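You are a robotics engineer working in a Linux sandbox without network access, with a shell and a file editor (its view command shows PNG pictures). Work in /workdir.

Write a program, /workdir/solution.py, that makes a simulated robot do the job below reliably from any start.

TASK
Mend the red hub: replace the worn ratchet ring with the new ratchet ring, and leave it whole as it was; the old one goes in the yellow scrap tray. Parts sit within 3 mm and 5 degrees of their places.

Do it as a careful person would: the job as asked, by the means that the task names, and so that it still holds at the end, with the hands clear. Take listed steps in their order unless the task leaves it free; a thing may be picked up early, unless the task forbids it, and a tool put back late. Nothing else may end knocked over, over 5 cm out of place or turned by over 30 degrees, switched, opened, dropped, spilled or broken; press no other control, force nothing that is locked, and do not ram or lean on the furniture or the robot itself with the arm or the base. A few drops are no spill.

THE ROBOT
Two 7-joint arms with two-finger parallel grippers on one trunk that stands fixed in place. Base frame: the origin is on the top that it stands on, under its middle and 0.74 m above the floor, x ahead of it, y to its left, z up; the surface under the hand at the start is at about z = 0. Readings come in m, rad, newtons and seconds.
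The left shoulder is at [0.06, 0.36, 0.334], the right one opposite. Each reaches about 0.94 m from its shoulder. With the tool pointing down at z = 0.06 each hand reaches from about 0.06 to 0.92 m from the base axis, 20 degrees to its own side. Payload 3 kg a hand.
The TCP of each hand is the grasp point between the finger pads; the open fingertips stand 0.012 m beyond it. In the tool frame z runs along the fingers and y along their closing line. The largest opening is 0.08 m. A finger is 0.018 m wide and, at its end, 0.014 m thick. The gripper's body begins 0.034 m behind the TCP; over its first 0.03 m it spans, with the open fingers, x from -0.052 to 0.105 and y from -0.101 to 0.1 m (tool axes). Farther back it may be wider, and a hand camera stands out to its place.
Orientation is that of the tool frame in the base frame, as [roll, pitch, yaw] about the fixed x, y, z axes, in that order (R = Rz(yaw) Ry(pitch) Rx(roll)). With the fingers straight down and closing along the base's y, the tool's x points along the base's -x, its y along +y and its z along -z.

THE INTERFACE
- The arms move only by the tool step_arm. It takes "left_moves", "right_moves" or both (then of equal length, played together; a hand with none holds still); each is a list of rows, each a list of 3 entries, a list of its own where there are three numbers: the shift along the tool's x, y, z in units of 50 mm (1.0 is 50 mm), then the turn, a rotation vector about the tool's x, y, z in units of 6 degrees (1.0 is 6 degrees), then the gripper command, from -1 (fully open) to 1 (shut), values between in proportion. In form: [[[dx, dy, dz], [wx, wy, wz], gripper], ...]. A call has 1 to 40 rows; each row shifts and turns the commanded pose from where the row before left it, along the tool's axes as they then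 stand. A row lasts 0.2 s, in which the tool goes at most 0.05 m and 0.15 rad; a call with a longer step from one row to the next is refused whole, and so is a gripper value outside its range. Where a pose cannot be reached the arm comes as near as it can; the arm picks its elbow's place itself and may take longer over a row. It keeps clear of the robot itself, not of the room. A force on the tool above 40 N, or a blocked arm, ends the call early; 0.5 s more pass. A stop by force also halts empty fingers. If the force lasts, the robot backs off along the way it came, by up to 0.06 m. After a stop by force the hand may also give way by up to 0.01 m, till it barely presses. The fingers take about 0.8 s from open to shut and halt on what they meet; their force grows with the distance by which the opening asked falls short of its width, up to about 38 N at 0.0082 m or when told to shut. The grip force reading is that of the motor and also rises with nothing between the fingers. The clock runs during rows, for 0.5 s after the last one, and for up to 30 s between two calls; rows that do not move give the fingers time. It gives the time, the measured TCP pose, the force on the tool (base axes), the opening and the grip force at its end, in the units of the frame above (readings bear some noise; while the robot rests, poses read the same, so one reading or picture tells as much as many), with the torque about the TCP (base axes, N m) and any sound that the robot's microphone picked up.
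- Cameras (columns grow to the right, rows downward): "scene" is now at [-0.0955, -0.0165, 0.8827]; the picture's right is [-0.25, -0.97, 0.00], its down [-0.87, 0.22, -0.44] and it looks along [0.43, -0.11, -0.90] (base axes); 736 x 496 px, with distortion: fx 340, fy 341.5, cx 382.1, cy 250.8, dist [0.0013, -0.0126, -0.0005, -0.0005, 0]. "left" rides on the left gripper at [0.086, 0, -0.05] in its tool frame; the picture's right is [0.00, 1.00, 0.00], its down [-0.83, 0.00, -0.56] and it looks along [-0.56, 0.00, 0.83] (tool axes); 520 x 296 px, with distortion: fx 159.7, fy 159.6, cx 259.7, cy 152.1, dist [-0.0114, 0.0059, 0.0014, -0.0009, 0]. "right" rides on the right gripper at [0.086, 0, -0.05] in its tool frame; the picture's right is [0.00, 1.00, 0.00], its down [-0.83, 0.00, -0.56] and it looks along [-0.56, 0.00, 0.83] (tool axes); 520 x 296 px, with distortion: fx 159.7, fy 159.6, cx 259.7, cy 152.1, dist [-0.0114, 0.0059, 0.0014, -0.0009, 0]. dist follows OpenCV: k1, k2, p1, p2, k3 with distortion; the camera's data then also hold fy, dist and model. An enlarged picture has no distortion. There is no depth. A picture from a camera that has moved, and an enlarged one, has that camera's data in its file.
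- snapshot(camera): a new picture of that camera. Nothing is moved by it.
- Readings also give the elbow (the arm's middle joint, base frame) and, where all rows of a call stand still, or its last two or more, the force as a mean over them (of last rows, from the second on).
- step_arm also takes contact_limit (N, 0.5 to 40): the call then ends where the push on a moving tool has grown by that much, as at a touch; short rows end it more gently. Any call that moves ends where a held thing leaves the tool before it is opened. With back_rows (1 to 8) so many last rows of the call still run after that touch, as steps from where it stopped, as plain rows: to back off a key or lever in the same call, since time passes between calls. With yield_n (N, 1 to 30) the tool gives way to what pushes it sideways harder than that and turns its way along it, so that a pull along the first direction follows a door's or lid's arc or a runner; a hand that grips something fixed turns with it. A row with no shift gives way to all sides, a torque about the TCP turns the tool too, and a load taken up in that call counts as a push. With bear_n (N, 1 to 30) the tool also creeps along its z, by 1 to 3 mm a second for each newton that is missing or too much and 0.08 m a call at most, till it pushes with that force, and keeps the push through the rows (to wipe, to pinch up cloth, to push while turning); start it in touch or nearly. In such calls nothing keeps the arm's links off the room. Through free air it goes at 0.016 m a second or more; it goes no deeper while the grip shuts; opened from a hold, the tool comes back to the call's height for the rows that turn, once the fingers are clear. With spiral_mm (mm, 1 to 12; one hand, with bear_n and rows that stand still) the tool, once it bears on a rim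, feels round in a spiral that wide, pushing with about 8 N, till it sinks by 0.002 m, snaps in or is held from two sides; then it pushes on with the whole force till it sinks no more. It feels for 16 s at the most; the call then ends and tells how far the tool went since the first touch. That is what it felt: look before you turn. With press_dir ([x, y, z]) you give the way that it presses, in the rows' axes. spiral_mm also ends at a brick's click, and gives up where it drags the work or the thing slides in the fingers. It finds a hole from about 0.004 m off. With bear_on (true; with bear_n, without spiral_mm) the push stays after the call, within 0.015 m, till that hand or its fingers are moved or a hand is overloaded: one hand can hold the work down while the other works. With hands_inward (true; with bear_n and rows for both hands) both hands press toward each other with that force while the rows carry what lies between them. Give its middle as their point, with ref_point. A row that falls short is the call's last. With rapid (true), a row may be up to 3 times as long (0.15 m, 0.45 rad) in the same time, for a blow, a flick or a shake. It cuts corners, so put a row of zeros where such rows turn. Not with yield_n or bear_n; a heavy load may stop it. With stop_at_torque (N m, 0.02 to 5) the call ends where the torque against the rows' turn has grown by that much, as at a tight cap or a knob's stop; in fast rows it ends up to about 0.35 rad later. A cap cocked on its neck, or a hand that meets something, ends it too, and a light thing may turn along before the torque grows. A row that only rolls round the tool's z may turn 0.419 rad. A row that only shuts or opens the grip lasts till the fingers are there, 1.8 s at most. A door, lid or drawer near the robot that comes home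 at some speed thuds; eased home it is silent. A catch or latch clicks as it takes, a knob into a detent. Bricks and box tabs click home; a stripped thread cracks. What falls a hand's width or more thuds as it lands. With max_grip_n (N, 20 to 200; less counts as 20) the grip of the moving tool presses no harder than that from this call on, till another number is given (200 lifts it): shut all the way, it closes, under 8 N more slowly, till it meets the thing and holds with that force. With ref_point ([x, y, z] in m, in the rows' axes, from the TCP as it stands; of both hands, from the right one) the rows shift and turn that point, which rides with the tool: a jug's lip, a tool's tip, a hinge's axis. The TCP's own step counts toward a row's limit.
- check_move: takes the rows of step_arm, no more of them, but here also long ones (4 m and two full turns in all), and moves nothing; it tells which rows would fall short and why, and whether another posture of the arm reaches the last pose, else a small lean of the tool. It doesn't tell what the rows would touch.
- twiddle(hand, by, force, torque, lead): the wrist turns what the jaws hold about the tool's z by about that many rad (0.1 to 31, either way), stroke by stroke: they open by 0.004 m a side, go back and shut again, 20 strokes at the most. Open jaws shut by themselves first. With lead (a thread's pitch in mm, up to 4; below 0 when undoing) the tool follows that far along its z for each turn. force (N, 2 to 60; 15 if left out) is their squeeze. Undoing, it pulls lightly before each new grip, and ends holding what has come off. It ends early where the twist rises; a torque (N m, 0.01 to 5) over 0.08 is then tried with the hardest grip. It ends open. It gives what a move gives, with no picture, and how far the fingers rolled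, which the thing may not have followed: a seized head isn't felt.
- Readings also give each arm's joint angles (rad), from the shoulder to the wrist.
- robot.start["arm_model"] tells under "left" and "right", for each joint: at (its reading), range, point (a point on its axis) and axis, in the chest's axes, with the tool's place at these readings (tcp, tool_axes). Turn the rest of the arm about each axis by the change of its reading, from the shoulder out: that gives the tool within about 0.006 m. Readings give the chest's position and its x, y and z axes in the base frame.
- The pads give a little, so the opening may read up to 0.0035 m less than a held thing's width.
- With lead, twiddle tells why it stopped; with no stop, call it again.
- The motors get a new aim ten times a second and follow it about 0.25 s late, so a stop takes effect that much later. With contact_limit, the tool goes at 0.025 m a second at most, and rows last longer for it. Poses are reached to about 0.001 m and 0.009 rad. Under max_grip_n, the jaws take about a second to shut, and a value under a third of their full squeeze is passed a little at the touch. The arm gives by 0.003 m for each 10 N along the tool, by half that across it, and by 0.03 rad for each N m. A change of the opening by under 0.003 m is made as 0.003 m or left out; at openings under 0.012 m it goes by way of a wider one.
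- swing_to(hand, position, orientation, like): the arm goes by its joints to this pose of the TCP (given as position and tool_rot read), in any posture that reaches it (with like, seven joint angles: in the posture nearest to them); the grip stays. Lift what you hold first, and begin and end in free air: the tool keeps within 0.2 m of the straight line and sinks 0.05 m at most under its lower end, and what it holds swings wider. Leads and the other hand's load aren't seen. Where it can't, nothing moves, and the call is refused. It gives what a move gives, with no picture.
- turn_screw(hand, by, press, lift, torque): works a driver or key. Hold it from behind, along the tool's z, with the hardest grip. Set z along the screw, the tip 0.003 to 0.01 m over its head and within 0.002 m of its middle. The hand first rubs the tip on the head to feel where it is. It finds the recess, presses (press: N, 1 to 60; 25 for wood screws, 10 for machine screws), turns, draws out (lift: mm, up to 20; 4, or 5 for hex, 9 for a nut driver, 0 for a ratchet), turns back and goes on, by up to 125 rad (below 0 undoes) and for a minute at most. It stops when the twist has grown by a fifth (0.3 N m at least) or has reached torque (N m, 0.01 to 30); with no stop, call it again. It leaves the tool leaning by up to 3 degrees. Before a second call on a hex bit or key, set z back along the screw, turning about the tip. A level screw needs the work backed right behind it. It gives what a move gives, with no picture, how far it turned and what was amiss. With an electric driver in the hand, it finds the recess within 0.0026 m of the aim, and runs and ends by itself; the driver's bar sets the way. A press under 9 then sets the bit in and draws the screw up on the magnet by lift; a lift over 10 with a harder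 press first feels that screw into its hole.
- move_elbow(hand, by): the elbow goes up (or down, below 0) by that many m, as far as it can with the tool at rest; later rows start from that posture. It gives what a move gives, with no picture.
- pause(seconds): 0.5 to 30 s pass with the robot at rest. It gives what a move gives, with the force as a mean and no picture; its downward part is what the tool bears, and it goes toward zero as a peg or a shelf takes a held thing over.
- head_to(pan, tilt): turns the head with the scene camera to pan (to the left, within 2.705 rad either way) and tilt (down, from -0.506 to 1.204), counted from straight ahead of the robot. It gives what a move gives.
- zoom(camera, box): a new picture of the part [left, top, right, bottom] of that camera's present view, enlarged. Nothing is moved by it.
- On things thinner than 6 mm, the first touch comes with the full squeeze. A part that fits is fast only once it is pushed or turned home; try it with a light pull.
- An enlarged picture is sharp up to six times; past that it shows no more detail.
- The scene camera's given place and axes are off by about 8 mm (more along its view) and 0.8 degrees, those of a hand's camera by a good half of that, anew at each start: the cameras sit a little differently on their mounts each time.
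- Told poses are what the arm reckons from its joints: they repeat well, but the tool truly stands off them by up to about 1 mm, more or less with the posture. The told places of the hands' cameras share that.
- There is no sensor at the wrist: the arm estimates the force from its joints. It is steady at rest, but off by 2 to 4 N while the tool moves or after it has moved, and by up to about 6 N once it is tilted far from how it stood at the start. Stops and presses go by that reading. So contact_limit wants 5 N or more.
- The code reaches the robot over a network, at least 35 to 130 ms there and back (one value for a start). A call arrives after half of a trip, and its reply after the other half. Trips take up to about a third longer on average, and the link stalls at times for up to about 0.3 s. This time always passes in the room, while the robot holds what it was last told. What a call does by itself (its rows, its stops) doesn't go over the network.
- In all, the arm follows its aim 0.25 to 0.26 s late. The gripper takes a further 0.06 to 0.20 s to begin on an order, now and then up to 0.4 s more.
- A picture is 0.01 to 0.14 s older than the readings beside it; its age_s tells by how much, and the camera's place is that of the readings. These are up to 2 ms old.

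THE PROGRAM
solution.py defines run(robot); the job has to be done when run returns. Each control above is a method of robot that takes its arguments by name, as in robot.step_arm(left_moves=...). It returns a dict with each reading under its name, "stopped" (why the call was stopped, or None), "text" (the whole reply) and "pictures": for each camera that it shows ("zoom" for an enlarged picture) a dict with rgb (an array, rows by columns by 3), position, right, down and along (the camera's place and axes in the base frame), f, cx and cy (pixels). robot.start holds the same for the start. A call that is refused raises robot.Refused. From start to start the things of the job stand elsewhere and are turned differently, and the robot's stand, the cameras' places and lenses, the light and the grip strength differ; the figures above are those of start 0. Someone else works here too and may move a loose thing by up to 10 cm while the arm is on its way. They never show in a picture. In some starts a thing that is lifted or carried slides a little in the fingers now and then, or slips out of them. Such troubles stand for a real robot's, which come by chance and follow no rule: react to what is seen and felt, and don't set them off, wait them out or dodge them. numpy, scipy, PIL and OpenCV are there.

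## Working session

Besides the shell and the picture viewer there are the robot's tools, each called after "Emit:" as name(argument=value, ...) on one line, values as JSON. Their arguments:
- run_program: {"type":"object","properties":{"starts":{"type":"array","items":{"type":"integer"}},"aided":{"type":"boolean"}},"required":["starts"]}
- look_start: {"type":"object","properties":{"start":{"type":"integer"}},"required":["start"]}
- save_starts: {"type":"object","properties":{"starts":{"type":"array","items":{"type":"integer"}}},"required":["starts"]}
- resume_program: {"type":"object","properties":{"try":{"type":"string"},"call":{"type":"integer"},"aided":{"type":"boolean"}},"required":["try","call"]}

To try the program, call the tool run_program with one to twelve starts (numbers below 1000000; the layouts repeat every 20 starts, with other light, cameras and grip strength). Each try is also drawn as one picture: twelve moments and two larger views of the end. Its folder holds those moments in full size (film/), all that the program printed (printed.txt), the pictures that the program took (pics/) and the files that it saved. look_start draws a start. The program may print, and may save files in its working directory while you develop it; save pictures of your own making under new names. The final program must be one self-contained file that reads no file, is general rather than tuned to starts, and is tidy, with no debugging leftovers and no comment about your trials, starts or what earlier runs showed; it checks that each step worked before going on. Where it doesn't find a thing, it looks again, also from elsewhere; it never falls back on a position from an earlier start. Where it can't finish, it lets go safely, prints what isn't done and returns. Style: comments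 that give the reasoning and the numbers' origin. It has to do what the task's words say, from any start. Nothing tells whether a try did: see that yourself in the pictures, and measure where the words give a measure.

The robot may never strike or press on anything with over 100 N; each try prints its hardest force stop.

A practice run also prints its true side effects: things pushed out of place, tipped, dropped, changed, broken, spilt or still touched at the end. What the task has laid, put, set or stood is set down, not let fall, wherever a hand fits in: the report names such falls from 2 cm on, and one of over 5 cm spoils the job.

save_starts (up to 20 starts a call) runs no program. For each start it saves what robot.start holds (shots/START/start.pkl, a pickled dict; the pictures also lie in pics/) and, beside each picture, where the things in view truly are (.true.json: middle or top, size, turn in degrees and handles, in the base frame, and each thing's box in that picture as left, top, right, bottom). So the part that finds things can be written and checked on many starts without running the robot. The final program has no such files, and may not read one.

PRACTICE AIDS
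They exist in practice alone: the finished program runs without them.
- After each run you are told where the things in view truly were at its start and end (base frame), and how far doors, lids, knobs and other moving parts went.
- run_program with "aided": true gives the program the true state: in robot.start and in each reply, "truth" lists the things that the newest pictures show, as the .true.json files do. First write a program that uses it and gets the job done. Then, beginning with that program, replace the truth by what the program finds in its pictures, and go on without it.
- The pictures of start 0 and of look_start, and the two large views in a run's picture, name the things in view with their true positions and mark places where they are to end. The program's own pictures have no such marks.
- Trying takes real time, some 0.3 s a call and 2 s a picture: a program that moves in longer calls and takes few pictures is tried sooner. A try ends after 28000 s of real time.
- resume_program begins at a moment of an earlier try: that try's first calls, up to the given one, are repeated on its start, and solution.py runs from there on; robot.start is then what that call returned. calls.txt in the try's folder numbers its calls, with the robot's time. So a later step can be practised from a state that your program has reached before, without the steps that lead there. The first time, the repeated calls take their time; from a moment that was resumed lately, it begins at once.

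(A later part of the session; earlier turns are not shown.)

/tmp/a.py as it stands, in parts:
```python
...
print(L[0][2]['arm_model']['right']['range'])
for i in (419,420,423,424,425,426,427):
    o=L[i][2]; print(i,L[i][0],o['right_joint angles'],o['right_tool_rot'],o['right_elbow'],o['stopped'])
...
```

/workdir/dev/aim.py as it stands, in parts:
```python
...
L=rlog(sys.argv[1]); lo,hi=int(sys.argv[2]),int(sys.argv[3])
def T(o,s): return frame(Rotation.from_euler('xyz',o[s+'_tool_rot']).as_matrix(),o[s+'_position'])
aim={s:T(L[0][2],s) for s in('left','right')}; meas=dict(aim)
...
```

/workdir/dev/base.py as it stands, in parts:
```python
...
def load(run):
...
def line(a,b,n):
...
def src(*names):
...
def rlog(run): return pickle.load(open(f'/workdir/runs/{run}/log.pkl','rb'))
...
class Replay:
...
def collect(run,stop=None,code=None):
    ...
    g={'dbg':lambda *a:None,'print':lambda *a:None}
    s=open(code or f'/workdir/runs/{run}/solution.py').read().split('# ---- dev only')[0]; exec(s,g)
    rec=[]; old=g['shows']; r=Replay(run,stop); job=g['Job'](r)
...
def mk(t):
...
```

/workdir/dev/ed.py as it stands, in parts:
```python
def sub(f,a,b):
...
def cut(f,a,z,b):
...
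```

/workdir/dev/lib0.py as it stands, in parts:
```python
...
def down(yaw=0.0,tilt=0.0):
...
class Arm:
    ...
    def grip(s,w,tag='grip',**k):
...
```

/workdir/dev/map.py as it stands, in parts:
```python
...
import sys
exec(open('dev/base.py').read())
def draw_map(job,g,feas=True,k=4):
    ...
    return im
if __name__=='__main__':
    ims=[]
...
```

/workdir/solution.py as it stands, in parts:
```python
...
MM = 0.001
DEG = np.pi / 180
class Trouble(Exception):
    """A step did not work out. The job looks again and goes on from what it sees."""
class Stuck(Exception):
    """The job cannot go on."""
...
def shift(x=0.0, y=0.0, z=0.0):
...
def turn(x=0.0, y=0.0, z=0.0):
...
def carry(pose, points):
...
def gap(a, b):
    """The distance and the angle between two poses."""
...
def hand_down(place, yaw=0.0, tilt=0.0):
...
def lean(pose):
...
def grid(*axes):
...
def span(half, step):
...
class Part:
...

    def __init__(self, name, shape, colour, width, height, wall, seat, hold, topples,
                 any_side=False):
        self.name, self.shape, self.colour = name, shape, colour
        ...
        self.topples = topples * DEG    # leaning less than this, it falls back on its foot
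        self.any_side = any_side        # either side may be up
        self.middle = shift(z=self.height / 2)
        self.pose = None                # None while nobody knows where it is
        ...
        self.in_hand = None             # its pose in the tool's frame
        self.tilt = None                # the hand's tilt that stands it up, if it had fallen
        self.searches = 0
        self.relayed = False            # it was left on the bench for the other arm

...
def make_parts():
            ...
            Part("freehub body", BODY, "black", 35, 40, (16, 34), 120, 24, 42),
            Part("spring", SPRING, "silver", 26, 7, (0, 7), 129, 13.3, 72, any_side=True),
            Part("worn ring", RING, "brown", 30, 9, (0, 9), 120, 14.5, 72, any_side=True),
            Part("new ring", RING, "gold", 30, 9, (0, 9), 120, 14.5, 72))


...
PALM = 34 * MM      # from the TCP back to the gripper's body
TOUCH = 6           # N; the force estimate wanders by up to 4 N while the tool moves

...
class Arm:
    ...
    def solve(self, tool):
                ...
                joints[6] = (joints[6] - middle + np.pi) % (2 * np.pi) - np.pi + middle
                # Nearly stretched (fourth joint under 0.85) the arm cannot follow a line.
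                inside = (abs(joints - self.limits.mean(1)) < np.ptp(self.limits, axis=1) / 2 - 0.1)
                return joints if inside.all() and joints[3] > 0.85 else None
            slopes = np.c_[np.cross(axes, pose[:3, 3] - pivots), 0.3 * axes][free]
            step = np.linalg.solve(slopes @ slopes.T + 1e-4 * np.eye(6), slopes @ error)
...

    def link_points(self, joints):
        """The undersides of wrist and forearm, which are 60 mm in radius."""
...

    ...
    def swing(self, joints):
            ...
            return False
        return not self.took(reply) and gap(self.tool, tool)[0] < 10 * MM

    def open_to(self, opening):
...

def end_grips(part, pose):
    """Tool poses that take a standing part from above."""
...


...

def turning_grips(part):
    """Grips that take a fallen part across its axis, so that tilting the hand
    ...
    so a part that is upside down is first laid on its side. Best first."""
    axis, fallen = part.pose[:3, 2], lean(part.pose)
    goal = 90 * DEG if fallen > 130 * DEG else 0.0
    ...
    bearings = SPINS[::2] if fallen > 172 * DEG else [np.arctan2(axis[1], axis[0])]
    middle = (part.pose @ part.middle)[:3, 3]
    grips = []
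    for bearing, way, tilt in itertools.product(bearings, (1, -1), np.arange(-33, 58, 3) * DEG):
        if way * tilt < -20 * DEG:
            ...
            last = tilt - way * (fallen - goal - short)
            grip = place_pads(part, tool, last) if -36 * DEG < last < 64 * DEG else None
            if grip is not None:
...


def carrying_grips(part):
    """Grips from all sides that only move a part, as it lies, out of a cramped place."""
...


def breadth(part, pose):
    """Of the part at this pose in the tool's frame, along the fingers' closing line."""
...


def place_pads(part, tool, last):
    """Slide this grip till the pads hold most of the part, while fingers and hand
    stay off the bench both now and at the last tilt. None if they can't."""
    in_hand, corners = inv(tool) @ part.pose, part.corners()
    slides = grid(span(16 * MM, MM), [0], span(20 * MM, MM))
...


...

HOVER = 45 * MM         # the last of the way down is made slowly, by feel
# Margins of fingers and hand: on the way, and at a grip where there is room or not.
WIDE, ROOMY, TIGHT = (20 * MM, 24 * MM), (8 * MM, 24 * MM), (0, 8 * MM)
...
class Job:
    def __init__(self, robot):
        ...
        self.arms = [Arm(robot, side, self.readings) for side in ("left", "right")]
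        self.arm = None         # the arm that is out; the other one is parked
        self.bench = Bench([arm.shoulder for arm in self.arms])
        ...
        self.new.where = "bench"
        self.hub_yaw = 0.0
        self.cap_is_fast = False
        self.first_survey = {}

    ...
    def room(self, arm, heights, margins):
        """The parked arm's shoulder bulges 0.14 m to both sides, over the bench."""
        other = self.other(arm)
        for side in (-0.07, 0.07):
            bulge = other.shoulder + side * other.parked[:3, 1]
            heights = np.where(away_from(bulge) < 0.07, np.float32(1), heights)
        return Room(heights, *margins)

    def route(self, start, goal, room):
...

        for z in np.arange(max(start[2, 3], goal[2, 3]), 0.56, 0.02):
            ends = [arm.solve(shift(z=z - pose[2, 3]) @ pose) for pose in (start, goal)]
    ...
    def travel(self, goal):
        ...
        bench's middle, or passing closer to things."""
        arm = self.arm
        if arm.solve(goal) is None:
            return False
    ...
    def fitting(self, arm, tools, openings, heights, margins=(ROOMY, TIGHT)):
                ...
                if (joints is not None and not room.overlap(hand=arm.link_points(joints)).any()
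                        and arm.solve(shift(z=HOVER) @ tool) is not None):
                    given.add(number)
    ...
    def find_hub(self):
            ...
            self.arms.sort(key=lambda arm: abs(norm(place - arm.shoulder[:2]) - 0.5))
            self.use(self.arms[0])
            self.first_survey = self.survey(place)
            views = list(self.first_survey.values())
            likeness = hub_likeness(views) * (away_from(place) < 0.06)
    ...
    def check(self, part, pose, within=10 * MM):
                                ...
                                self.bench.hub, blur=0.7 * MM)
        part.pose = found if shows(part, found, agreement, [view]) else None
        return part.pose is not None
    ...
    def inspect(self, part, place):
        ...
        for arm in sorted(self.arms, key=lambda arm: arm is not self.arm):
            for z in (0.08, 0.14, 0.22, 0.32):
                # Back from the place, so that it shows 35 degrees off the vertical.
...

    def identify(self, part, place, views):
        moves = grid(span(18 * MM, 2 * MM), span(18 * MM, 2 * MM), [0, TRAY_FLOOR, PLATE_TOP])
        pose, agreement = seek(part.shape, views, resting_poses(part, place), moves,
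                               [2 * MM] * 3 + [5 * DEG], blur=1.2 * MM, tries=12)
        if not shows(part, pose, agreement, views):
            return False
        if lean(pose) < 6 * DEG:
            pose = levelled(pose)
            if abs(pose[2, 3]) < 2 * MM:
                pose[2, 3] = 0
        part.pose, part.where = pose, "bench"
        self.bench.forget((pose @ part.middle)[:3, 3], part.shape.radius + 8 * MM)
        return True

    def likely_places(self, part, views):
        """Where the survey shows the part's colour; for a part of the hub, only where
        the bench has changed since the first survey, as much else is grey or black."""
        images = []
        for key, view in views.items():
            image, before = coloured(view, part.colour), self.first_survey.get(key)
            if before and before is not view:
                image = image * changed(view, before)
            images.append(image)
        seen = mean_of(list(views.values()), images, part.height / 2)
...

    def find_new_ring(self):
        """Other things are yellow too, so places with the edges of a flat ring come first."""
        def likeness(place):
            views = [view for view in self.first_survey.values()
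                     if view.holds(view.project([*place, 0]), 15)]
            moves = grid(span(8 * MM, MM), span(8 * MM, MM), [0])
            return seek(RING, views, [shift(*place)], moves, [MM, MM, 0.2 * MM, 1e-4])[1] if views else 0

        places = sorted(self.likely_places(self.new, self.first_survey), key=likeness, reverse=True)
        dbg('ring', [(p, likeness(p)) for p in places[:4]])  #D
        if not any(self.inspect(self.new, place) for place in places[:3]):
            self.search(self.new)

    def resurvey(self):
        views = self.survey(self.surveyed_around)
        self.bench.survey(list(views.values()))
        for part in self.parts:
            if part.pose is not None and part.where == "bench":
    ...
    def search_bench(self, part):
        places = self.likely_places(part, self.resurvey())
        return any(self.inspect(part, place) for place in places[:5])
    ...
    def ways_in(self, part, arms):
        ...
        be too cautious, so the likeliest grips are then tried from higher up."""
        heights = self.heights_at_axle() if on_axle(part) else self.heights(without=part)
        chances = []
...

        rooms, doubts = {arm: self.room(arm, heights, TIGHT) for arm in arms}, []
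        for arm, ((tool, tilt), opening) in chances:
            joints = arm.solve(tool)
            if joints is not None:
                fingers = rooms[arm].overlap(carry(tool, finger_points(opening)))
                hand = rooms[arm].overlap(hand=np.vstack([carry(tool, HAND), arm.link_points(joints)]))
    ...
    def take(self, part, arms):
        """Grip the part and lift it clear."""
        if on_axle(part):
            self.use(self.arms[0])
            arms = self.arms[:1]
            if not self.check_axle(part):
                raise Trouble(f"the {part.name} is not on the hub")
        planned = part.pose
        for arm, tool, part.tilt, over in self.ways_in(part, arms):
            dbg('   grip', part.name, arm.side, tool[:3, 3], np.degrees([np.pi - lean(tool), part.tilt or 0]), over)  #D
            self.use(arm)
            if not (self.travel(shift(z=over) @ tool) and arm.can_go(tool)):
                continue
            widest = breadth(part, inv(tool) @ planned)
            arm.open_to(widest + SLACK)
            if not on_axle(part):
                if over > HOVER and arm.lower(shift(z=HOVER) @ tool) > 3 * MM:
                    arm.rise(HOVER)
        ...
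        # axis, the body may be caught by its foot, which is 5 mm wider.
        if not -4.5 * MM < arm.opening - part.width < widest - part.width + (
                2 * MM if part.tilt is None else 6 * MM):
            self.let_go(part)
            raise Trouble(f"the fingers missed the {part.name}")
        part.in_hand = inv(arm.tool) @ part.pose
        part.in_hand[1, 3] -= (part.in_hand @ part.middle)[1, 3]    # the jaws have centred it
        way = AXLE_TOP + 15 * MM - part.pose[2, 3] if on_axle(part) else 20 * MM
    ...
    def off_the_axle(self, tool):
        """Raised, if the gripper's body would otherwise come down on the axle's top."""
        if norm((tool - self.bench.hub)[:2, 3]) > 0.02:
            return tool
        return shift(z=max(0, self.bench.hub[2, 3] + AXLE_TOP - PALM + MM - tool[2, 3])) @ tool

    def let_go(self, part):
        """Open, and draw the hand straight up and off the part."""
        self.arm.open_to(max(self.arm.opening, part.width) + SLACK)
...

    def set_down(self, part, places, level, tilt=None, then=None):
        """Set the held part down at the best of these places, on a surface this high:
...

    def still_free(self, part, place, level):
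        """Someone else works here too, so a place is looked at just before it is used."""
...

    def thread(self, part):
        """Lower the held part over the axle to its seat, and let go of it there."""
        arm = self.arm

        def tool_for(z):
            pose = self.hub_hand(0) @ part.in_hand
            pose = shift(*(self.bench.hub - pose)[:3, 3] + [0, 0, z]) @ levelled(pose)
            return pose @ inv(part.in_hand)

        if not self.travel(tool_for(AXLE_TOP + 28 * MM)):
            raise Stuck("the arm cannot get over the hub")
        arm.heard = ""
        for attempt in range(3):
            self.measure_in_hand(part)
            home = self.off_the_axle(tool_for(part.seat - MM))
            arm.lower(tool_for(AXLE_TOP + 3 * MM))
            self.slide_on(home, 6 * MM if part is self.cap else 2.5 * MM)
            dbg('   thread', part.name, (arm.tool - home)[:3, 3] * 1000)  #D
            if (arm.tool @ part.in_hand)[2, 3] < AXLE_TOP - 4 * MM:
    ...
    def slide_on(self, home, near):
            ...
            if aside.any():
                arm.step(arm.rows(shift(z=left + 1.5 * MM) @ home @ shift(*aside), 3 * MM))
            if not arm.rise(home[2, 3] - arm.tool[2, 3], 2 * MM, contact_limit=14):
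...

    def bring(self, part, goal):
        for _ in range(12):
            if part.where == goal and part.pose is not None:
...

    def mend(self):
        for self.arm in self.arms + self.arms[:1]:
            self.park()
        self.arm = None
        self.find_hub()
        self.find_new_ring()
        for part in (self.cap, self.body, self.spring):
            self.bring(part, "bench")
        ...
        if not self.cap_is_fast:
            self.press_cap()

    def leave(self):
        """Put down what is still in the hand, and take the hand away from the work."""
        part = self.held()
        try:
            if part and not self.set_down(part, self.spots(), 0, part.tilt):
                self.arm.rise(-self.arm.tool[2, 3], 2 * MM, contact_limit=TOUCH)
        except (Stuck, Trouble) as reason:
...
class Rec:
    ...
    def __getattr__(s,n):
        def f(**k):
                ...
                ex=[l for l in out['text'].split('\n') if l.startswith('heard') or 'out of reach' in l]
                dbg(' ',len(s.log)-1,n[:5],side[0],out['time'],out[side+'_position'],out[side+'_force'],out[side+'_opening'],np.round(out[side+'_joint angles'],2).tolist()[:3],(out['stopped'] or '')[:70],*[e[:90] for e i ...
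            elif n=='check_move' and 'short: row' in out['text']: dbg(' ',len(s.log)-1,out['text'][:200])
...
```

```bash
cd /workdir && sed -i 's/(419,420,423/(420,423/' /tmp/a.py && python3 /tmp/a.py; sed -n '/^  4[12][0-9] /p' runs/014_start4/out.txt | cut -c1-200 | head -12
```

```text
[[-2.86234, 2.86234], [-1.72788, 1.72788], [-2.86234, 2.86234], [0.10472, 3.03687], [-2.86234, 2.86234], [-0.57596, 3.12414], [-3.64774, 2.07694]]
420 step_arm [0.476, -0.564, 0.099, 2.815, -0.494, 0.487, 0.967] [-3.14, 0.526, 3.142] [-0.0321, -0.3979, 0.6451] None
423 step_arm [0.496, -0.557, 0.075, 2.81, -0.517, 0.49, 0.981] [3.141, 0.525, 3.14] [-0.029, -0.4011, 0.646] None
424 step_arm [0.262, -0.361, 0.246, 2.859, -0.773, 0.236, 1.234] [-3.14, 0.525, -3.141] [0.019, -0.3501, 0.6579] None
425 step_arm [-0.084, -0.072, 0.515, 2.724, -1.585, 0.182, 1.981] [3.141, 0.525, 3.14] [0.1119, -0.324, 0.6541] None
426 step_arm [-1.333, -0.67, 1.925, 2.815, -0.63, -0.431, 1.443] [-3.14, 0.525, 3.14] [0.0839, -0.1289, 0.5641] stopped in row 39 (right hand): the arm was blocked (forearm on something outside); the commanded pose is now the measured one
427 step_arm [-1.11, -0.482, 1.658, 2.855, -0.684, -0.262, 1.37] [3.141, 0.525, -3.141] [0.0661, -0.186, 0.6109] None
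012_start1 ('l', [0.78, 0.03, 0.27, 2.36, -0.01, 0.76, -3.39], 'max j4', np.float64(2.697)) ('r', [-0.14, -0.72, -0.02, 2.35, -0.01, 1.52, -0.16], 'max j4', np.float64(2.346))
012_start6 ('l', [0.7, 0.11, 0.24, 2.24, -0.04, 0.8, -3.48], 'max j4', np.float64(2.52)) ('r', [-0.14, -1.02, -0.08, 2.5, -0.06, 1.66, -0.18], 'max j4', np.float64(2.499))
013_start0 ('l', [0.89, -0.14, 0.31, 2.57, 0.06, 0.7, -3.56], 'max j4', np.float64(2.588)) ('r', [-0.39, -0.53, -0.05, 2.22, -0.02, 1.46, -0.42], 'max j4', np.float64(2.217))
013_start1 ('l', [0.87, 0.02, 0.23, 2.36, -0.01, 0.77, -3.34], 'max j4', np.float64(2.466)) ('r', [-0.14, -0.72, -0.02, 2.35, -0.01, 1.52, -0.16], 'max j4', np.float64(2.347))
013_start2 ('l', [0.09, -0.17, 0.04, 1.88, 0.01, 1.43, 0.14], 'max j4', np.float64(2.574)) ('r', [1.07, 0.08, 0.23, 2.29, -0.0, 0.78, 1.05], 'max j4', np.float64(2.89))
013_start3 ('l', [0.62, 0.15, 0.3, 2.2, -0.07, 0.8, -3.48], 'max j4', np.float64(2.492)) ('r', [-0.34, -0.59, -0.05, 2.26, -0.02, 1.47, -0.38], 'max j4', np.float64(2.258))
014_start10 ('l', [1.1, 0.06, 0.22, 2.31, -0.0, 0.77, 1.32], 'max j4', np.float64(2.67)) ('r', [-0.34, -0.4, -0.02, 2.1, -0.01, 1.44, -0.36], 'max j4', np.float64(2.105))
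014_start4 ('l', [1.56, 0.54, -0.3, 2.42, -0.87, -0.02, 1.4], 'max j4', np.float64(2.477)) ('r', [-1.33, -0.67, 1.92, 2.82, -0.63, -0.43, 1.44], 'max j4', np.float64(2.859))
014_start5 ('l', [1.58, 0.5, -0.36, 2.47, -0.83, -0.06, 1.33], 'max j4', np.float64(2.939)) ('r', [0.4, -0.24, 0.13, 1.96, 0.03, 1.43, 0.52], 'max j4', np.float64(2.845))
014_start7 ('l', [0.23, -0.32, 0.14, 2.03, 0.04, 1.43, 0.35], 'max j4', np.float64(2.63)) ('r', [1.05, 0.02, 0.22, 2.36, -0.01, 0.76, 1.27], 'max j4', np.float64(2.913))
014_start8 ('l', [0.92, -0.08, 0.29, 2.48, 0.03, 0.73, -3.53], 'max j4', np.float64(2.494)) ('r', [-0.26, -0.78, -0.03, 2.38, -0.02, 1.54, -0.29], 'max j4', np.float64(2.381))
014_start9 ('l', [1.02, -0.1, 0.23, 2.52, 0.03, 0.71, -3.48], 'max j4', np.float64(2.541)) ('r', [-0.33, -0.8, -0.03, 2.39, -0.02, 1.55, -0.35], 'max j4', np.float64(2.866))
  410 swing l 560.9 [0.3591, 0.7141, 0.4887] [0.3, -1.1, -1.3] 0.0796 [-0.87, -0.3, 0.0] 
  411 swing l 562.3 [0.2263, 0.7695, 0.4849] [-1.0, -0.5, -1.3] 0.0796 [-1.19, -0.37, 0.0] 
  412 swing l 563.8 [0.0895, 0.7792, 0.48] [-0.2, -2.2, -0.4] 0.0796 [-1.53, -0.44, 0.03] 
  413 swing r 566.1 [0.2243, -0.746, 0.4782] [0.9, 0.8, -1.2] 0.08 [-1.12, -0.48, -0.02] 
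  414 swing r 567.5 [0.3406, -0.6708, 0.4774] [0.3, -0.8, -1.1] 0.08 [-0.77, -0.53, -0.01] 
  415 swing r 568.8 [0.4273, -0.5602, 0.4777] [0.1, -0.9, -0.9] 0.08 [-0.42, -0.58, -0.0] 
  416 swing r 570.2 [0.4725, -0.4267, 0.478] [0.6, -2.1, -0.6] 0.08 [-0.08, -0.62, 0.01] 
  417 swing r 571.6 [0.4698, -0.2831, 0.4791] [1.2, -0.9, -0.7] 0.08 [0.28, -0.66, 0.0] 
  418 swing r 573.7 [0.4177, -0.1478, 0.4795] [1.1, -0.7, -1.3] 0.08 [0.61, -0.71, 0.03] 
  420 step_ r 575.8 [0.4163, -0.1481, 0.3124] [0.2, 0.5, -1.0] 0.08 [0.48, -0.56, 0.1] 
  422 step_ r 577.2 [0.4164, -0.1478, 0.3127] [0.7, 1.2, -0.9] 0.0386 [0.48, -0.56, 0.09] 
  423 step_ r 578 [0.418, -0.1482, 0.3129] [0.7, -0.6, -1.0] 0.0386 [0.5, -0.56, 0.08] 
```

```bash
cd /workdir && cat dev/ed.py dev/build.py && cp -r src src_014 && cat > /tmp/e.py <<'E'
exec(open('dev/ed.py').read())
# --- parts
sub('d','''    def __init__(self, name, shape, colour, width, height, wall, seat, hold, topples,
                 any_side=False):''','''    def __init__(self, name, shape, colour, width, height, wall, seat, hold, topples):''')
sub('d','''        self.any_side = any_side        # either side may be up
''','')
sub('d','''        self.tilt = None                # the hand's tilt that stands it up, if it had fallen
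''','''        self.tilt = 0.0                 # the hand's tilt for setting it down from this grip
        self.square = True              # it was gripped standing, so it can be held plumb
''')
sub('d','129, 13.3, 72, any_side=True)','129, 13.3, 72)')
sub('d','120, 14.5, 72, any_side=True)','120, 14.5, 72)')
# --- arm
sub('e','''                # Nearly stretched (fourth joint under 0.85) the arm cannot follow a line.
                inside = (abs(joints - self.limits.mean(1)) < np.ptp(self.limits, axis=1) / 2 - 0.1)
                return joints if inside.all() and joints[3] > 0.85 else None
''','''                inside = abs(joints - self.limits.mean(1)) < np.ptp(self.limits, axis=1) / 2 - 0.1
                # Nearly stretched, the arm cannot follow a line. With a straight and
                # rolled wrist it can only by throwing its elbow out to one side.
                nimble = joints[3] > 0.85 and (joints[5] > 0.35 or abs(joints[4]) < 0.4)
                return joints if inside.all() and nimble else None
''')
sub('e','''    def link_points(self, joints):''','''    def can_sink(self, tool, top):
        """Whether the arm can come straight down to this pose from the height top."""
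        return all(self.solve(shift(z=z) @ tool) is not None
                   for z in np.arange(HOVER, max(top - tool[2, 3], HOVER + MM), 0.06))

    def link_points(self, joints):''')
sub('e','''TOUCH = 6 ''','''HOVER = 45 * MM     # the last of the way down is made slowly, by feel
TOUCH = 6 ''')
sub('e','''        return not self.took(reply) and gap(self.tool, tool)[0] < 10 * MM
''','''        if self.took(reply):
            raise Stuck(f"the {self.side} arm has met something on its way")
        return gap(self.tool, tool)[0] < 10 * MM
''')
# --- grips
cut('g','def end_grips','def turning_grips','''def useful_grips(part, pose):
    """Families of grips from which the part can be stood up or put on the axle, the
    best first. A grip is a tool pose, and the hand's tilt for setting the part down."""
    if lean(pose) > STANDING:
        return [turning_grips(part, pose)]
    return [end_grips(part, pose)] + [carrying_grips(part, pose, tilt) for tilt in TILTS[1:4]]


def spare_grips(part, pose):
    """Families of grips that only get the part out of a cramped place."""
    return [carrying_grips(part, pose, tilt) for tilt in TILTS[0 if lean(pose) > STANDING else 4:]]


def end_grips(part, pose):
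    """Grips along the part's axis, from above."""
    return [(pose @ hand_down((0, 0, part.hold), spin), 0.0) for spin in SPINS]


''')
sub('g','''SLACK =''','''TILTS = np.radians([0, 15, -15, 30, -28, 45])       # the last two are too much for the axle
SLACK =''')
sub('g','def turning_grips(part):','def turning_grips(part, pose):')
sub('g','axis, fallen = part.pose[:3, 2], lean(part.pose)','axis, fallen = pose[:3, 2], lean(pose)')
sub('g','''    middle = (part.pose @ part.middle)[:3, 3]
    grips = []
    for bearing''','''    middle = (pose @ part.middle)[:3, 3]
    grips = []
    for bearing''')
sub('g','place_pads(part, tool, last) if','place_pads(part, pose, tool, last) if')
cut('g','def carrying_grips','def breadth','''def carrying_grips(part, pose, tilt):
    """Grips from all sides with the hand at this tilt, that keep the part as it lies."""
    middle = (pose @ part.middle)[:3, 3]
    tools = [place_pads(part, pose, hand_down(middle, yaw, tilt), tilt) for yaw in SPINS]
    return sorted([(tool, tilt) for tool in tools if tool is not None],
                  key=lambda grip: round(abs(grip[0][:3, 1] @ pose[:3, 2]) * 4))


''')
sub('g','def place_pads(part, tool, last):','def place_pads(part, pose, tool, last):')
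sub('g','inv(tool) @ part.pose, part.corners()','inv(tool) @ pose, part.corners()')
# --- job
sub('h','''HOVER = 45 * MM         # the last of the way down is made slowly, by feel
''','')
sub('h','''        self.hub_yaw = 0.0
''','''        self.hub_yaw = 0.0
        self.wall = 0.6         # no part of an arm goes farther ahead than this
''')
sub('h','''        other = self.other(arm)
        for side in (-0.07, 0.07):
            bulge = other.shoulder + side * other.parked[:3, 1]
            heights = np.where(away_from(bulge) < 0.07, np.float32(1), heights)
        return Room(heights, *margins)
''','''        other, barred = self.other(arm), PLACES[..., 0] > self.wall
        for side in (-0.07, 0.07):
            barred |= away_from(other.shoulder + side * other.parked[:3, 1]) < 0.07
        return Room(np.where(barred, np.float32(2), heights), *margins)
''')
cut('h','        for z in np.arange(max(start[2, 3], goal','            sweep =','''        level = max(start[2, 3], goal[2, 3])
        # A far goal may be in reach only lower down; then the way slopes.
        for z in np.r_[np.arange(level, 0.56, 0.02), np.arange(level - 0.04, goal[2, 3], -0.04)]:
            first, last = (shift(z=max(z - pose[2, 3], 0)) @ pose for pose in (start, goal))
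            ends = [arm.solve(first), arm.solve(last)]
            if ends[0] is None and gap(arm.tool, first)[0] < MM:
                ends[0] = arm.reading("joint angles")
            if ends[0] is None or ends[1] is None or z > goal[2, 3] and not arm.can_sink(goal, z):
                continue
''')
sub('h','''                        and arm.solve(shift(z=HOVER) @ tool) is not None):''','''                        and arm.can_sink(tool, ABOVE_HUB)):''')
sub('h','''            self.use(self.arms[0])
            self.first_survey = self.survey(place)
''','''            self.wall = place[0] + 0.38     # it stands 0.44 m behind the row of hubs
            self.use(self.arms[0])
            self.first_survey = self.survey(place)
''')
sub('h','''        part.pose = found if shows(part, found, agreement, [view]) else None''','''        part.pose = found if shows(part, found, agreement, [view], least=0.4) else None''')
sub('h','for z in (0.08, 0.14, 0.22, 0.32):','for z in (0.08, 0.14, 0.22, 0.37):')
cut('h','    def identify','    def likely_places','''    def identify(self, part, place, views):
        """A ring seen from one side fits a tipped pose as well as a flat one, so the
        poses in which it lies flat on the bench get a head start."""
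        poses, steps = resting_poses(part, place), span(18 * MM, 2 * MM)
        flat = [pose for pose in poses if abs(pose[2, 2]) > 0.999]
        pose, agreement = seek(part.shape, views, flat, grid(steps, steps, [0]),
                               [2 * MM, 2 * MM, 0.3 * MM, 0.3 * DEG], blur=1.2 * MM, tries=2)
        other = seek(part.shape, views, poses, grid(steps, steps, [0, TRAY_FLOOR, PLATE_TOP]),
                     [2 * MM] * 3 + [5 * DEG], blur=1.2 * MM, tries=12)
        dbg('   identify', len(views), agreement, lean(pose) / DEG, other[1], lean(other[0]) / DEG)  #D
        if other[1] > agreement + 0.1:
            pose, agreement = other
        if not shows(part, pose, agreement, views, least=0.45):
            return False
        part.pose = levelled(pose) if lean(pose) < 6 * DEG else pose
        part.where = "tray" if part is self.worn and self.in_tray(part) else "bench"
        self.bench.forget((pose @ part.middle)[:3, 3], part.shape.radius + 8 * MM)
        return True

''')
cut('h','    def likely_places','            images.append','''    def likely_places(self, part, views, earlier):
        """Where a survey shows the part's colour and differs from an earlier one, as
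        much else on the bench is grey or black."""
        images = []
        for key, view in views.items():
            image = coloured(view, part.colour)
            if key in earlier:
                image = image * changed(view, earlier[key])
''')
cut('h','    def find_new_ring','    def resurvey','''    def find_new_ring(self):
        """Other things are yellow too, but only the ring has the edges of one."""
        def likeness(place):
            near = [view for view in views.values() if view.holds(view.project([*place, 0]), 15)]
            moves = grid(span(8 * MM, MM), span(8 * MM, MM), [0])
            return seek(RING, near, [shift(*place)], moves, [MM, MM, 0.2 * MM, 1e-4])[1] if near else 0

        for attempt in range(3):
            views = self.resurvey() if attempt else self.first_survey
            places = sorted(self.likely_places(self.new, views, {}), key=likeness, reverse=True)
            dbg('ring', [(p, likeness(p)) for p in places[:4]])  #D
            least = 0.7 - 0.25 * attempt
            if any(likeness(place) > least and self.inspect(self.new, place) for place in places[:3]):
                return
        raise Stuck("the new ring was not found")

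''')
sub('h','self.likely_places(part, self.resurvey())','self.likely_places(part, self.resurvey(), self.first_survey)')
sub('h','''    def resurvey(self):
''','''    def resurvey(self):
''')
# --- taking
cut('i','        heights = self.heights_at_axle() if on_axle','        rooms, doubts','''        if on_axle(part):
            heights, choices = self.heights_at_axle(), [[end_grips(part, part.pose)]]
        else:
            heights = self.heights(without=part)
            choices = [useful_grips(part, part.pose), spare_grips(part, part.pose)]
        chances = []
        for arm, grips in (pair for families in choices for pair in itertools.product(arms, families)):
            tools = [tool for tool, _ in grips]
            openings = [breadth(part, inv(tool) @ part.pose) + SLACK for tool in tools]
            for number in itertools.islice(self.fitting(arm, tools, openings, heights), 4):
                over = ABOVE_HUB - tools[number][2, 3] if on_axle(part) else 0
                yield arm, *grips[number], max(HOVER, over)
            chances += [(arm, *pair) for pair in zip(grips, openings)]

''')
sub('i','for arm, ((tool, tilt), opening) in chances:','for arm, (tool, tilt), opening in chances:')
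sub('i','''            if joints is not None:
                fingers''','''            if joints is not None and arm.can_sink(tool, ABOVE_HUB):
                fingers''')
sub('i','''        planned = part.pose
''','''        planned, part.square = part.pose, on_axle(part) or lean(part.pose) < STANDING
''')
sub('i','part.tilt or 0]), over)','part.tilt]), over)')
sub('i','''        if not -4.5 * MM < arm.opening - part.width < widest - part.width + (
                2 * MM if part.tilt is None else 6 * MM):''','''        if not part.width - 4.5 * MM < arm.opening < widest + (2 if part.square else 6) * MM:''')
cut('i','        if norm((tool - self.bench.hub)[:2, 3]) > 0.02:','    def let_go','''        if norm((tool - self.bench.hub)[:2, 3]) > 0.02:
            return tool
        top = carry(inv(tool) @ self.bench.hub, ring_of(6.1 * MM, AXLE_TOP))
        return shift(z=max(0, top[:, 2].min() + PALM - MM, key=lambda z: z / tool[2, 2]) / tool[2, 2]) @ tool

''')
sub('i','''        return shift(z=max(0, top[:, 2].min() + PALM - MM, key=lambda z: z / tool[2, 2]) / tool[2, 2]) @ tool
''','''        return shift(z=max(0, (top[:, 2].min() + PALM - MM) / tool[2, 2])) @ tool
''')
cut('i','    def set_down','    def still_free','''    def reachable(self, part, places, arm):
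        """Those places at which this arm has a useful grip on the part, standing."""
        heights, opening = self.heights(), part.width + SLACK
        tools = [tool for grips in useful_grips(part, shift()) for tool, _ in grips]
        return [place for place in places if next(self.fitting(
            arm, [shift(*place) @ tool for tool in tools], opening, heights, [TIGHT]), -1) >= 0]

    def set_down(self, part, places, level):
        """Set the held part down at the best of these places, on a surface this high.
        False if this arm can do it at none of them."""
        arm = self.arm
        yaw = np.arctan2(-arm.tool[0, 1], arm.tool[1, 1])

        def tool_for(place, spin, tip):
            pose = hand_down((0, 0, 0), yaw + spin, part.tilt + tip) @ part.in_hand
            if part.square and not tip:
                pose = levelled(pose)
            pose = shift(*place - (pose @ part.middle)[:2, 3]) @ pose
            return part.rested(pose, level) @ inv(part.in_hand)

        def ways_down():
            """A flat part may be set down on its edge, for more room or more reach."""
            heights = self.heights()
            for tip in TILTS[abs(TILTS) <= max(part.topples - 40 * DEG, 0) * part.square]:
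                choices = list(itertools.product(places, SPINS, [tip]))
                tools = [tool_for(*choice) for choice in choices]
                for number in itertools.islice(self.fitting(arm, tools, part.width + SLACK, heights), 4):
                    yield tools[number], choices[number]

        for tool, choice in ways_down():
            dbg('   down', part.name, arm.side, tool[:3, 3], np.degrees([part.tilt, choice[2]]))  #D
            if not (self.travel(shift(z=HOVER) @ tool) and arm.can_go(tool)):
                continue
            if not self.still_free(part, choice[0], level):
                self.resurvey()
                raise Trouble("something has moved where the part was to go")
            self.measure_in_hand(part)
            # Aimed 3 mm too deep, so that it is the touch that ends the way.
            if arm.lower(shift(z=-3 * MM) @ tool_for(*choice)) > 12 * MM:
                arm.rise(HOVER)
                self.resurvey()
                raise Trouble(f"something is in the way where the {part.name} was to go")
            pose = arm.tool @ part.in_hand
            arm.rise(0.7 * MM)
            self.let_go(part)
            within = 10 * MM if lean(pose) < 5 * DEG else 20 * MM
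            self.check(part, part.rested(levelled(pose) if lean(pose) < part.topples else pose, level), within)
            return True
        return False

''')
cut('i','    def thread','        arm.heard = ""','''    def thread(self, part):
        """Lower the held part over the axle to its seat, and let go of it there.
        False if it is held at a tilt for which the hand has no room at the hub."""
        arm = self.arm

        def tool_for(z, spin):
            pose = hand_down((0, 0, 0), self.hub_yaw + spin, part.tilt) @ part.in_hand
            pose = shift(*(self.bench.hub - pose)[:3, 3] + [0, 0, z]) @ levelled(pose)
            return pose @ inv(part.in_hand)

        tools = [tool_for(part.seat, spin) for spin in SPINS]
        for number in self.fitting(arm, tools, part.width + SLACK, self.heights_at_axle(), [TIGHT]):
            if self.travel(tool_for(AXLE_TOP + 28 * MM, SPINS[number])):
                break
        else:
            return False
        spin = SPINS[number]
''')
sub('i','tool_for(part.seat - MM))','tool_for(part.seat - MM, spin))')
sub('i','tool_for(AXLE_TOP + 3 * MM))','tool_for(AXLE_TOP + 3 * MM, spin))')
sub('i','''        self.let_go(part)
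        self.check_axle(part)
''','''        self.let_go(part)
        self.check_axle(part)
        return True
''')
sub('i','shift(z=left + 1.5 * MM) @ home @ shift(*aside)','shift(*aside[:2], left + 1.5 * MM) @ home')
cut('i','        arm = self.arm\n        if part.tilt is not None:','    def bring','''        fit_for_axle = part.square and part.tilt in TILTS[:4] and self.arm is main
        if goal == "hub" and fit_for_axle and self.thread(part):
            return
        if goal == "tray" and self.set_down(part, self.tray_places(), TRAY_FLOOR):
            if part.pose is not None and self.in_tray(part):
                part.where = "tray"
            return
        # By way of the bench it gets a better grip, or comes to the other arm.
        part.relayed = goal == "tray" and self.arm is main
        spots = self.spots()
        handy = self.reachable(part, spots, other if part.relayed else main)
        if not (self.set_down(part, handy, 0) or self.set_down(part, spots, 0)):
            raise Stuck(f"there is no place for the {part.name}")

''')
sub('i','for _ in range(12):','for _ in range(20):')
cut('i','    def mend','        self.arm = None','''    def mend(self):
        for arm in self.arms:       # back from the wall, before anything is swung
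            if arm.tool[0, 3] > 0.46:
                arm.step(arm.rows(shift(x=0.46 - arm.tool[0, 3]) @ arm.tool, 25 * MM))
        for self.arm in self.arms + self.arms[:1]:
            self.park()
''')
sub('i','''            self.press_cap()
''','''            self.press_cap()
        if not self.inspect(self.worn, self.worn.pose[:2, 3]):      # someone may have moved it
            self.worn.pose = None
        self.bring(self.worn, "tray")
''')
sub('i','self.set_down(part, self.spots(), 0, part.tilt):\n                self.arm.rise(-','self.set_down(part, self.spots(), 0):\n                self.arm.rise(-')
E
python3 /tmp/e.py && python3 dev/build.py && python3 -c "import ast;ast.parse(open('solution.py').read())" && grep -n "proper_grips\|end_grips\|any_side" src/*.py
```

```text
def sub(f,a,b):
    import glob
    f=glob.glob(f'/workdir/src/{f}_*.py')[0]; s=open(f).read()
    assert s.count(a)==1,(f,s.count(a),a[:60]); open(f,'w').write(s.replace(a,b))
def cut(f,a,z,b):
    "replace from a up to (not including) z"
    import glob
    f=glob.glob(f'/workdir/src/{f}_*.py')[0]; s=open(f).read()
    assert s.count(a)==1,(f,s.count(a),a[:60]); i=s.index(a); j=s.index(z,i+len(a)) if z else len(s)
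    open(f,'w').write(s[:i]+b+s[j:])
# build.py [final | extra dev files...]; lines ending in '#D' are dev-only
import sys,glob
src=''.join(open(f).read() for f in sorted(glob.glob('/workdir/src/*.py')))
if sys.argv[1:]==['final']:
    src=''.join(l for l in src.splitlines(True) if not l.rstrip().endswith('#D'))
else:
    src+=''.join('\n'+open(f).read() for f in sys.argv[1:])+open('/workdir/dev/rec.py').read()
compile(src,'solution.py','exec'); open('/workdir/solution.py','w').write(src)
print(len(src.splitlines()),'lines')
1737 lines
src/g_grips.py:16:    return [end_grips(part, pose)] + [carrying_grips(part, pose, tilt) for tilt in TILTS[1:4]]
src/g_grips.py:24:def end_grips(part, pose):
src/i_job2.py:9:            heights, choices = self.heights_at_axle(), [[end_grips(part, part.pose)]]
```

```bash
cd /workdir && cat > dev/plan.py <<'E'
# plan.py RUN[:stop]...: with the present code, the first way in for a part at each place; tray feasibility
import sys,os,time
exec(open('dev/base.py').read())
exec(open('dev/map.py').read().split("if __name__")[0].split("exec(open('dev/base.py').read())")[1])
def port(r,st):
    f=f'/tmp/state_{r}_{st}.pkl'
    if not os.path.exists(f):
        rec,old,g0=collect(r,st)
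        pickle.dump(dict(free=old.bench.free,hub=old.bench.hub,tray=(old.bench.tray.pose,old.bench.tray.half),parts=[(p.pose,p.where) for p in old.parts],main=old.arms[0].side,yaw=old.hub_yaw),open(f,'wb'))
    S=pickle.load(open(f,'rb'))
    g={'dbg':lambda *a:None}; exec(open('solution.py').read().split('# ---- dev only')[0],g)
    job=g['Job'](Replay(r)); job.bench.free=S['free']; job.bench.hub=S['hub']; job.bench.tray=g['Tray'](*S['tray']); job.hub_yaw=S['yaw']
    job.wall=S['hub'][0,3]+.38
    for p,(pose,where) in zip(job.parts,S['parts']): p.pose,p.where=pose,where
    job.arms.sort(key=lambda a:a.side!=S['main']); job.arm=job.arms[0]
    return job,g
def put(job,arm,tool):
    job.readings[arm.side+'_position']=tool[:3,3]; job.readings[arm.side+'_tool_rot']=Rotation.from_matrix(tool[:3,:3]).as_euler('xyz'); job.readings[arm.side+'_opening']=.042; job.arm=arm
def can_travel(job,g,arm,goal):
    put(job,arm,arm.parked); H=job.heights()
    ends=[shift(*arm.home-p[:3,3])@p for p in (arm.tool,goal)]
    for m in (g['WIDE'],g['TIGHT']):
        for stops in ([],ends):
            room=job.room(arm,H,m); poses=[arm.tool,*stops,goal]
            if all(job.route(a,b,room) for a,b in zip(poses,poses[1:])): return True
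    return False
if __name__=='__main__':
  ims=[]; name=os.environ.get('PART','new'); tip=float(os.environ.get('TIP',0))
  for a in sys.argv[1:]:
    r,_,st=a.partition(':'); job,g=port(r,int(st) if st else None); part=getattr(job,name); part.where='bench'; part.pose=None
    im=draw_map(job,g,False); H=job.heights(); hub=job.bench.hub[:2,3]; t=time.time(); stat={}
    rng=np.random.default_rng(0); Hd=cv2.dilate(H,g['disc'](part.shape.radius/.004))
    for p in grid(np.arange(.09,.55,.04),np.arange(hub[1]-.28,hub[1]+.28,.04)):
        if Hd[g['cell_of'](p)]>.012: continue
        part.pose=part.rested(shift(*p)@turn(z=rng.uniform(0,7))@turn(y=np.radians(tip))@inv(part.middle),0); lab='X'
        for arm,tool,tilt,over in job.ways_in(part,job.arms):
            if can_travel(job,g,arm,shift(z=over)@tool):
                lab=('m' if arm is job.arms[0] else 'o')+'%d'%round(np.degrees(tilt))+('?' if over>.0451 else ''); break
        u=int(im.shape[1]-((p[1]+.8)/.004+.5-40)*4); v=int(im.shape[0]-((p[0]+.1)/.004+.5-25)*4)
        cv2.putText(im,lab,(u-14,v+4),0,.38,(255,0,0) if lab[-1] in 'X?' else (0,110,0) if lab[0]=='m' else (0,0,255),1)
        k='X' if lab=='X' else '?' if lab[-1]=='?' else lab[0]; stat[k]=stat.get(k,0)+1
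    print(r,stat,round(time.time()-t)); c=int(im.shape[1]-((hub[1]+.8)/.004+.5-40)*4)
    ims.append(im[130:660,max(c-350,0):max(c-350,0)+700])
  if len(ims)%2: ims.append(ims[0]*0)
  cv2.imwrite('m.png',np.vstack([np.hstack(ims[i:i+2]) for i in range(0,len(ims),2)])[...,::-1])
E
time python3 dev/plan.py 014_start5:240 014_start8:186
```

```text
014_start5 {'o': 11, '?': 36, 'm': 26, 'X': 17} 184Traceback (most recent call last):
  File "/workdir/dev/plan.py", line 37, in <module>
    if can_travel(job,g,arm,shift(z=over)@tool):
       ~~~~~~~~~~^^^^^^^^^^^^^^^^^^^^^^^^^^^^^^
  File "/workdir/dev/plan.py", line 25, in can_travel
    if all(job.route(a,b,room) for a,b in zip(poses,poses[1:])): return True
       ~~~^^^^^^^^^^^^^^^^^^^^^^^^^^^^^^^^^^^^^^^^^^^^^^^^^^^^^
  File "/workdir/dev/plan.py", line 25, in <genexpr>
    if all(job.route(a,b,room) for a,b in zip(poses,poses[1:])): return True
           ~~~~~~~~~^^^^^^^^^^
  File "<string>", line 991, in route
  File "<string>", line 55, in carry
TypeError: 'NoneType' object is not subscriptable

real	3m31.018s
user	3m30.566s
sys	0m0.652s
```

```bash
cd /workdir && sed -i "s/    for p,(pose,where) in zip(job.parts,S\['parts'\]): p.pose,p.where=pose,where/    for p,(pose,where) in zip(job.parts,S['parts']): p.pose,p.where=pose,where.replace('hand','bench')/" dev/plan.py && cat > /tmp/p.sh <<'E'
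cd /workdir; sed -i "s#cv2.imwrite('m.png'#cv2.imwrite(os.environ.get('OUT','m.png')#; s#  if len(ims)%2: ims.append(ims\[0\]\*0)#  pass#" dev/plan.py
export OMP_NUM_THREADS=1 OPENBLAS_NUM_THREADS=1
OUT=/tmp/m1.png python3 dev/plan.py 014_start5:240 & OUT=/tmp/m2.png python3 dev/plan.py 014_start8:186; wait
python3 -c "
import cv2,numpy as np; cv2.imwrite('m.png',np.hstack([cv2.imread('/tmp/m1.png'),cv2.imread('/tmp/m2.png')]))"
E
bash /tmp/p.sh
```

```text
014_start8 {'X': 29, '?': 44, 'm': 15, 'o': 2} 150
014_start5 {'o': 11, '?': 36, 'm': 26, 'X': 17} 186
```

View /workdir/m.png

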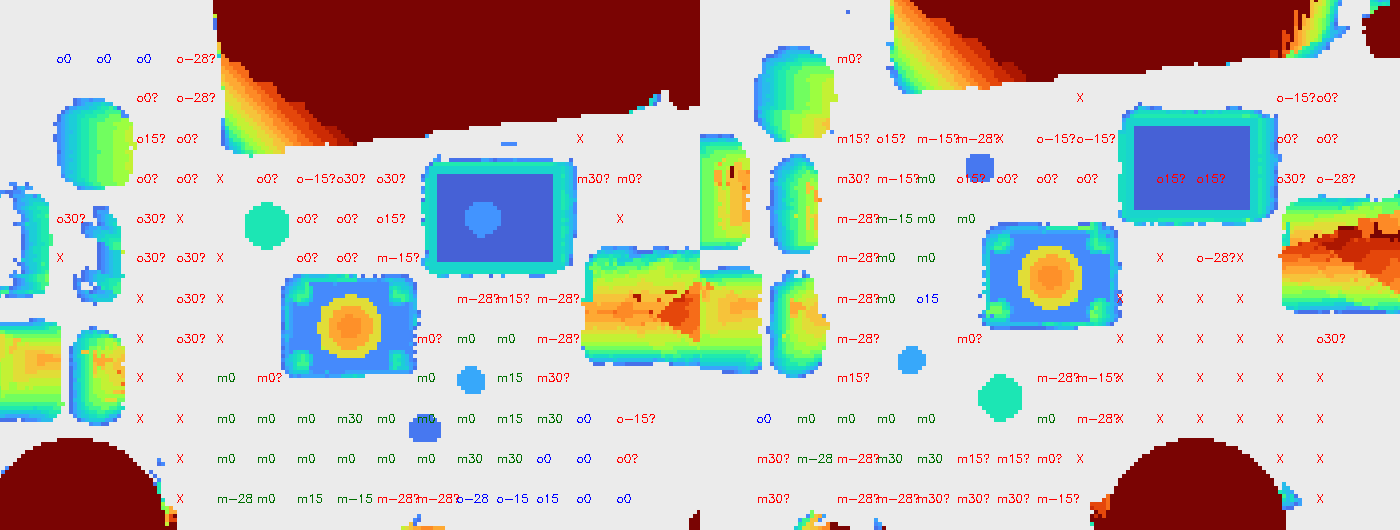

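```bash
cd /workdir && cat > dev/surv.py <<'E'
# save the first survey of runs for offline work
import sys
exec(open('dev/base.py').read())
for r in sys.argv[1:]:
    L=rlog(r); n=next(i for i,(m,k,o) in enumerate(L) if m=='step_arm' and i>60 and o.get('left_opening',1)<.04 or m=='step_arm' and i>60 and o.get('right_opening',1)<.04)
    rec,job,g=collect(r,n)
    pickle.dump(dict(hub=job.bench.hub,bases=job.bench.bases,views={k:(dict(rgb=v.rgb,f=v.focal,cx=v.middle[0],cy=v.middle[1]),v.camera,v.tool,v.grey) for k,v in job.first_survey.items()}),open(f'runs/{r}/survey.pkl','wb'))
E
(OMP_NUM_THREADS=1 python3 dev/surv.py 014_start5 014_start4 014_start7 & OMP_NUM_THREADS=1 python3 dev/surv.py 014_start8 014_start10 013_start1; wait)
cat > /tmp/st.py <<'E'
import sys,time
exec(open('dev/base.py').read()); dbg=lambda *a:None
src('a','d','e','f','g')
def colour(H):
    im=cv2.applyColorMap(np.clip(255*(H/.33)**.5,0,255).astype('uint8'),cv2.COLORMAP_TURBO)[...,::-1].copy(); im[H==0]=235; return im
def stereo(stations,levels=LEVELS,win=3):
    def detail(v):
        s=v.smooth; return cv2.GaussianBlur(s,(0,0),1.2)-cv2.GaussianBlur(s,(0,0),5)
    D=[[np.dstack([detail(v),np.ones(v.rgb.shape[:2])]) for v in vs] for vs in stations]
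    sc=[]
    for z in levels:
        M=np.array([sum(laid_out(v,d,z) for v,d in zip(vs,ds)) for vs,ds in zip(stations,D)])
        seen=M[...,3:]>.99; I=M[...,:3]/np.maximum(M[...,3:],1)*seen; n=seen.sum(0)[...,0]
        own=(I**2).sum((0,3)); both=(I.sum(0)**2).sum(2)-own
        b=lambda a: cv2.GaussianBlur(a.astype(np.float32),(0,0),win)
        sc.append(b(both)/(b(own*(n-1))+2e-4)*(n>=3))
    return np.array(sc)
rows=[]
for r in sys.argv[1:]:
    S=pickle.load(open(f'runs/{r}/survey.pkl','rb')); V={k:mk(t) for k,t in S['views'].items()}
    B=Bench(S['bases']); B.hub=S['hub']; B.survey(list(V.values())); H=B.heights()
    st=[[v for k,v in V.items() if k[1]==s] for s in range(5)]; st=[s for s in st if s]
    t=time.time(); sc=stereo(st); print(time.time()-t)
    sc=np.where(LEVELS[:,None,None]<=H+.01,sc,-1)
    Z=LEVELS[sc.argmax(0)]*(H>0); Q=sc.max(0)
    rgb=(255*mean_of(list(V.values()),[np.dstack([v.smooth[...,0]]) for v in V.values()],0.01)).astype('uint8')
    c=cell_of(S['hub'][:3,3])[1]; cr=lambda im: cv2.resize(im[40:195,c-95:c+95][::-1,::-1],None,fx=2.7,fy=2.7,interpolation=cv2.INTER_NEAREST)
    rows.append(np.hstack([cr(colour(H)),cr(colour(Z)),cr(np.dstack([(255*Q.clip(0,1)).astype('uint8')]*3))]))
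cv2.imwrite('m.png',np.vstack(rows)[...,::-1])
E
python3 /tmp/st.py 014_start5 014_start8
```

```text
1.0427978038787842
0.8470423221588135
```

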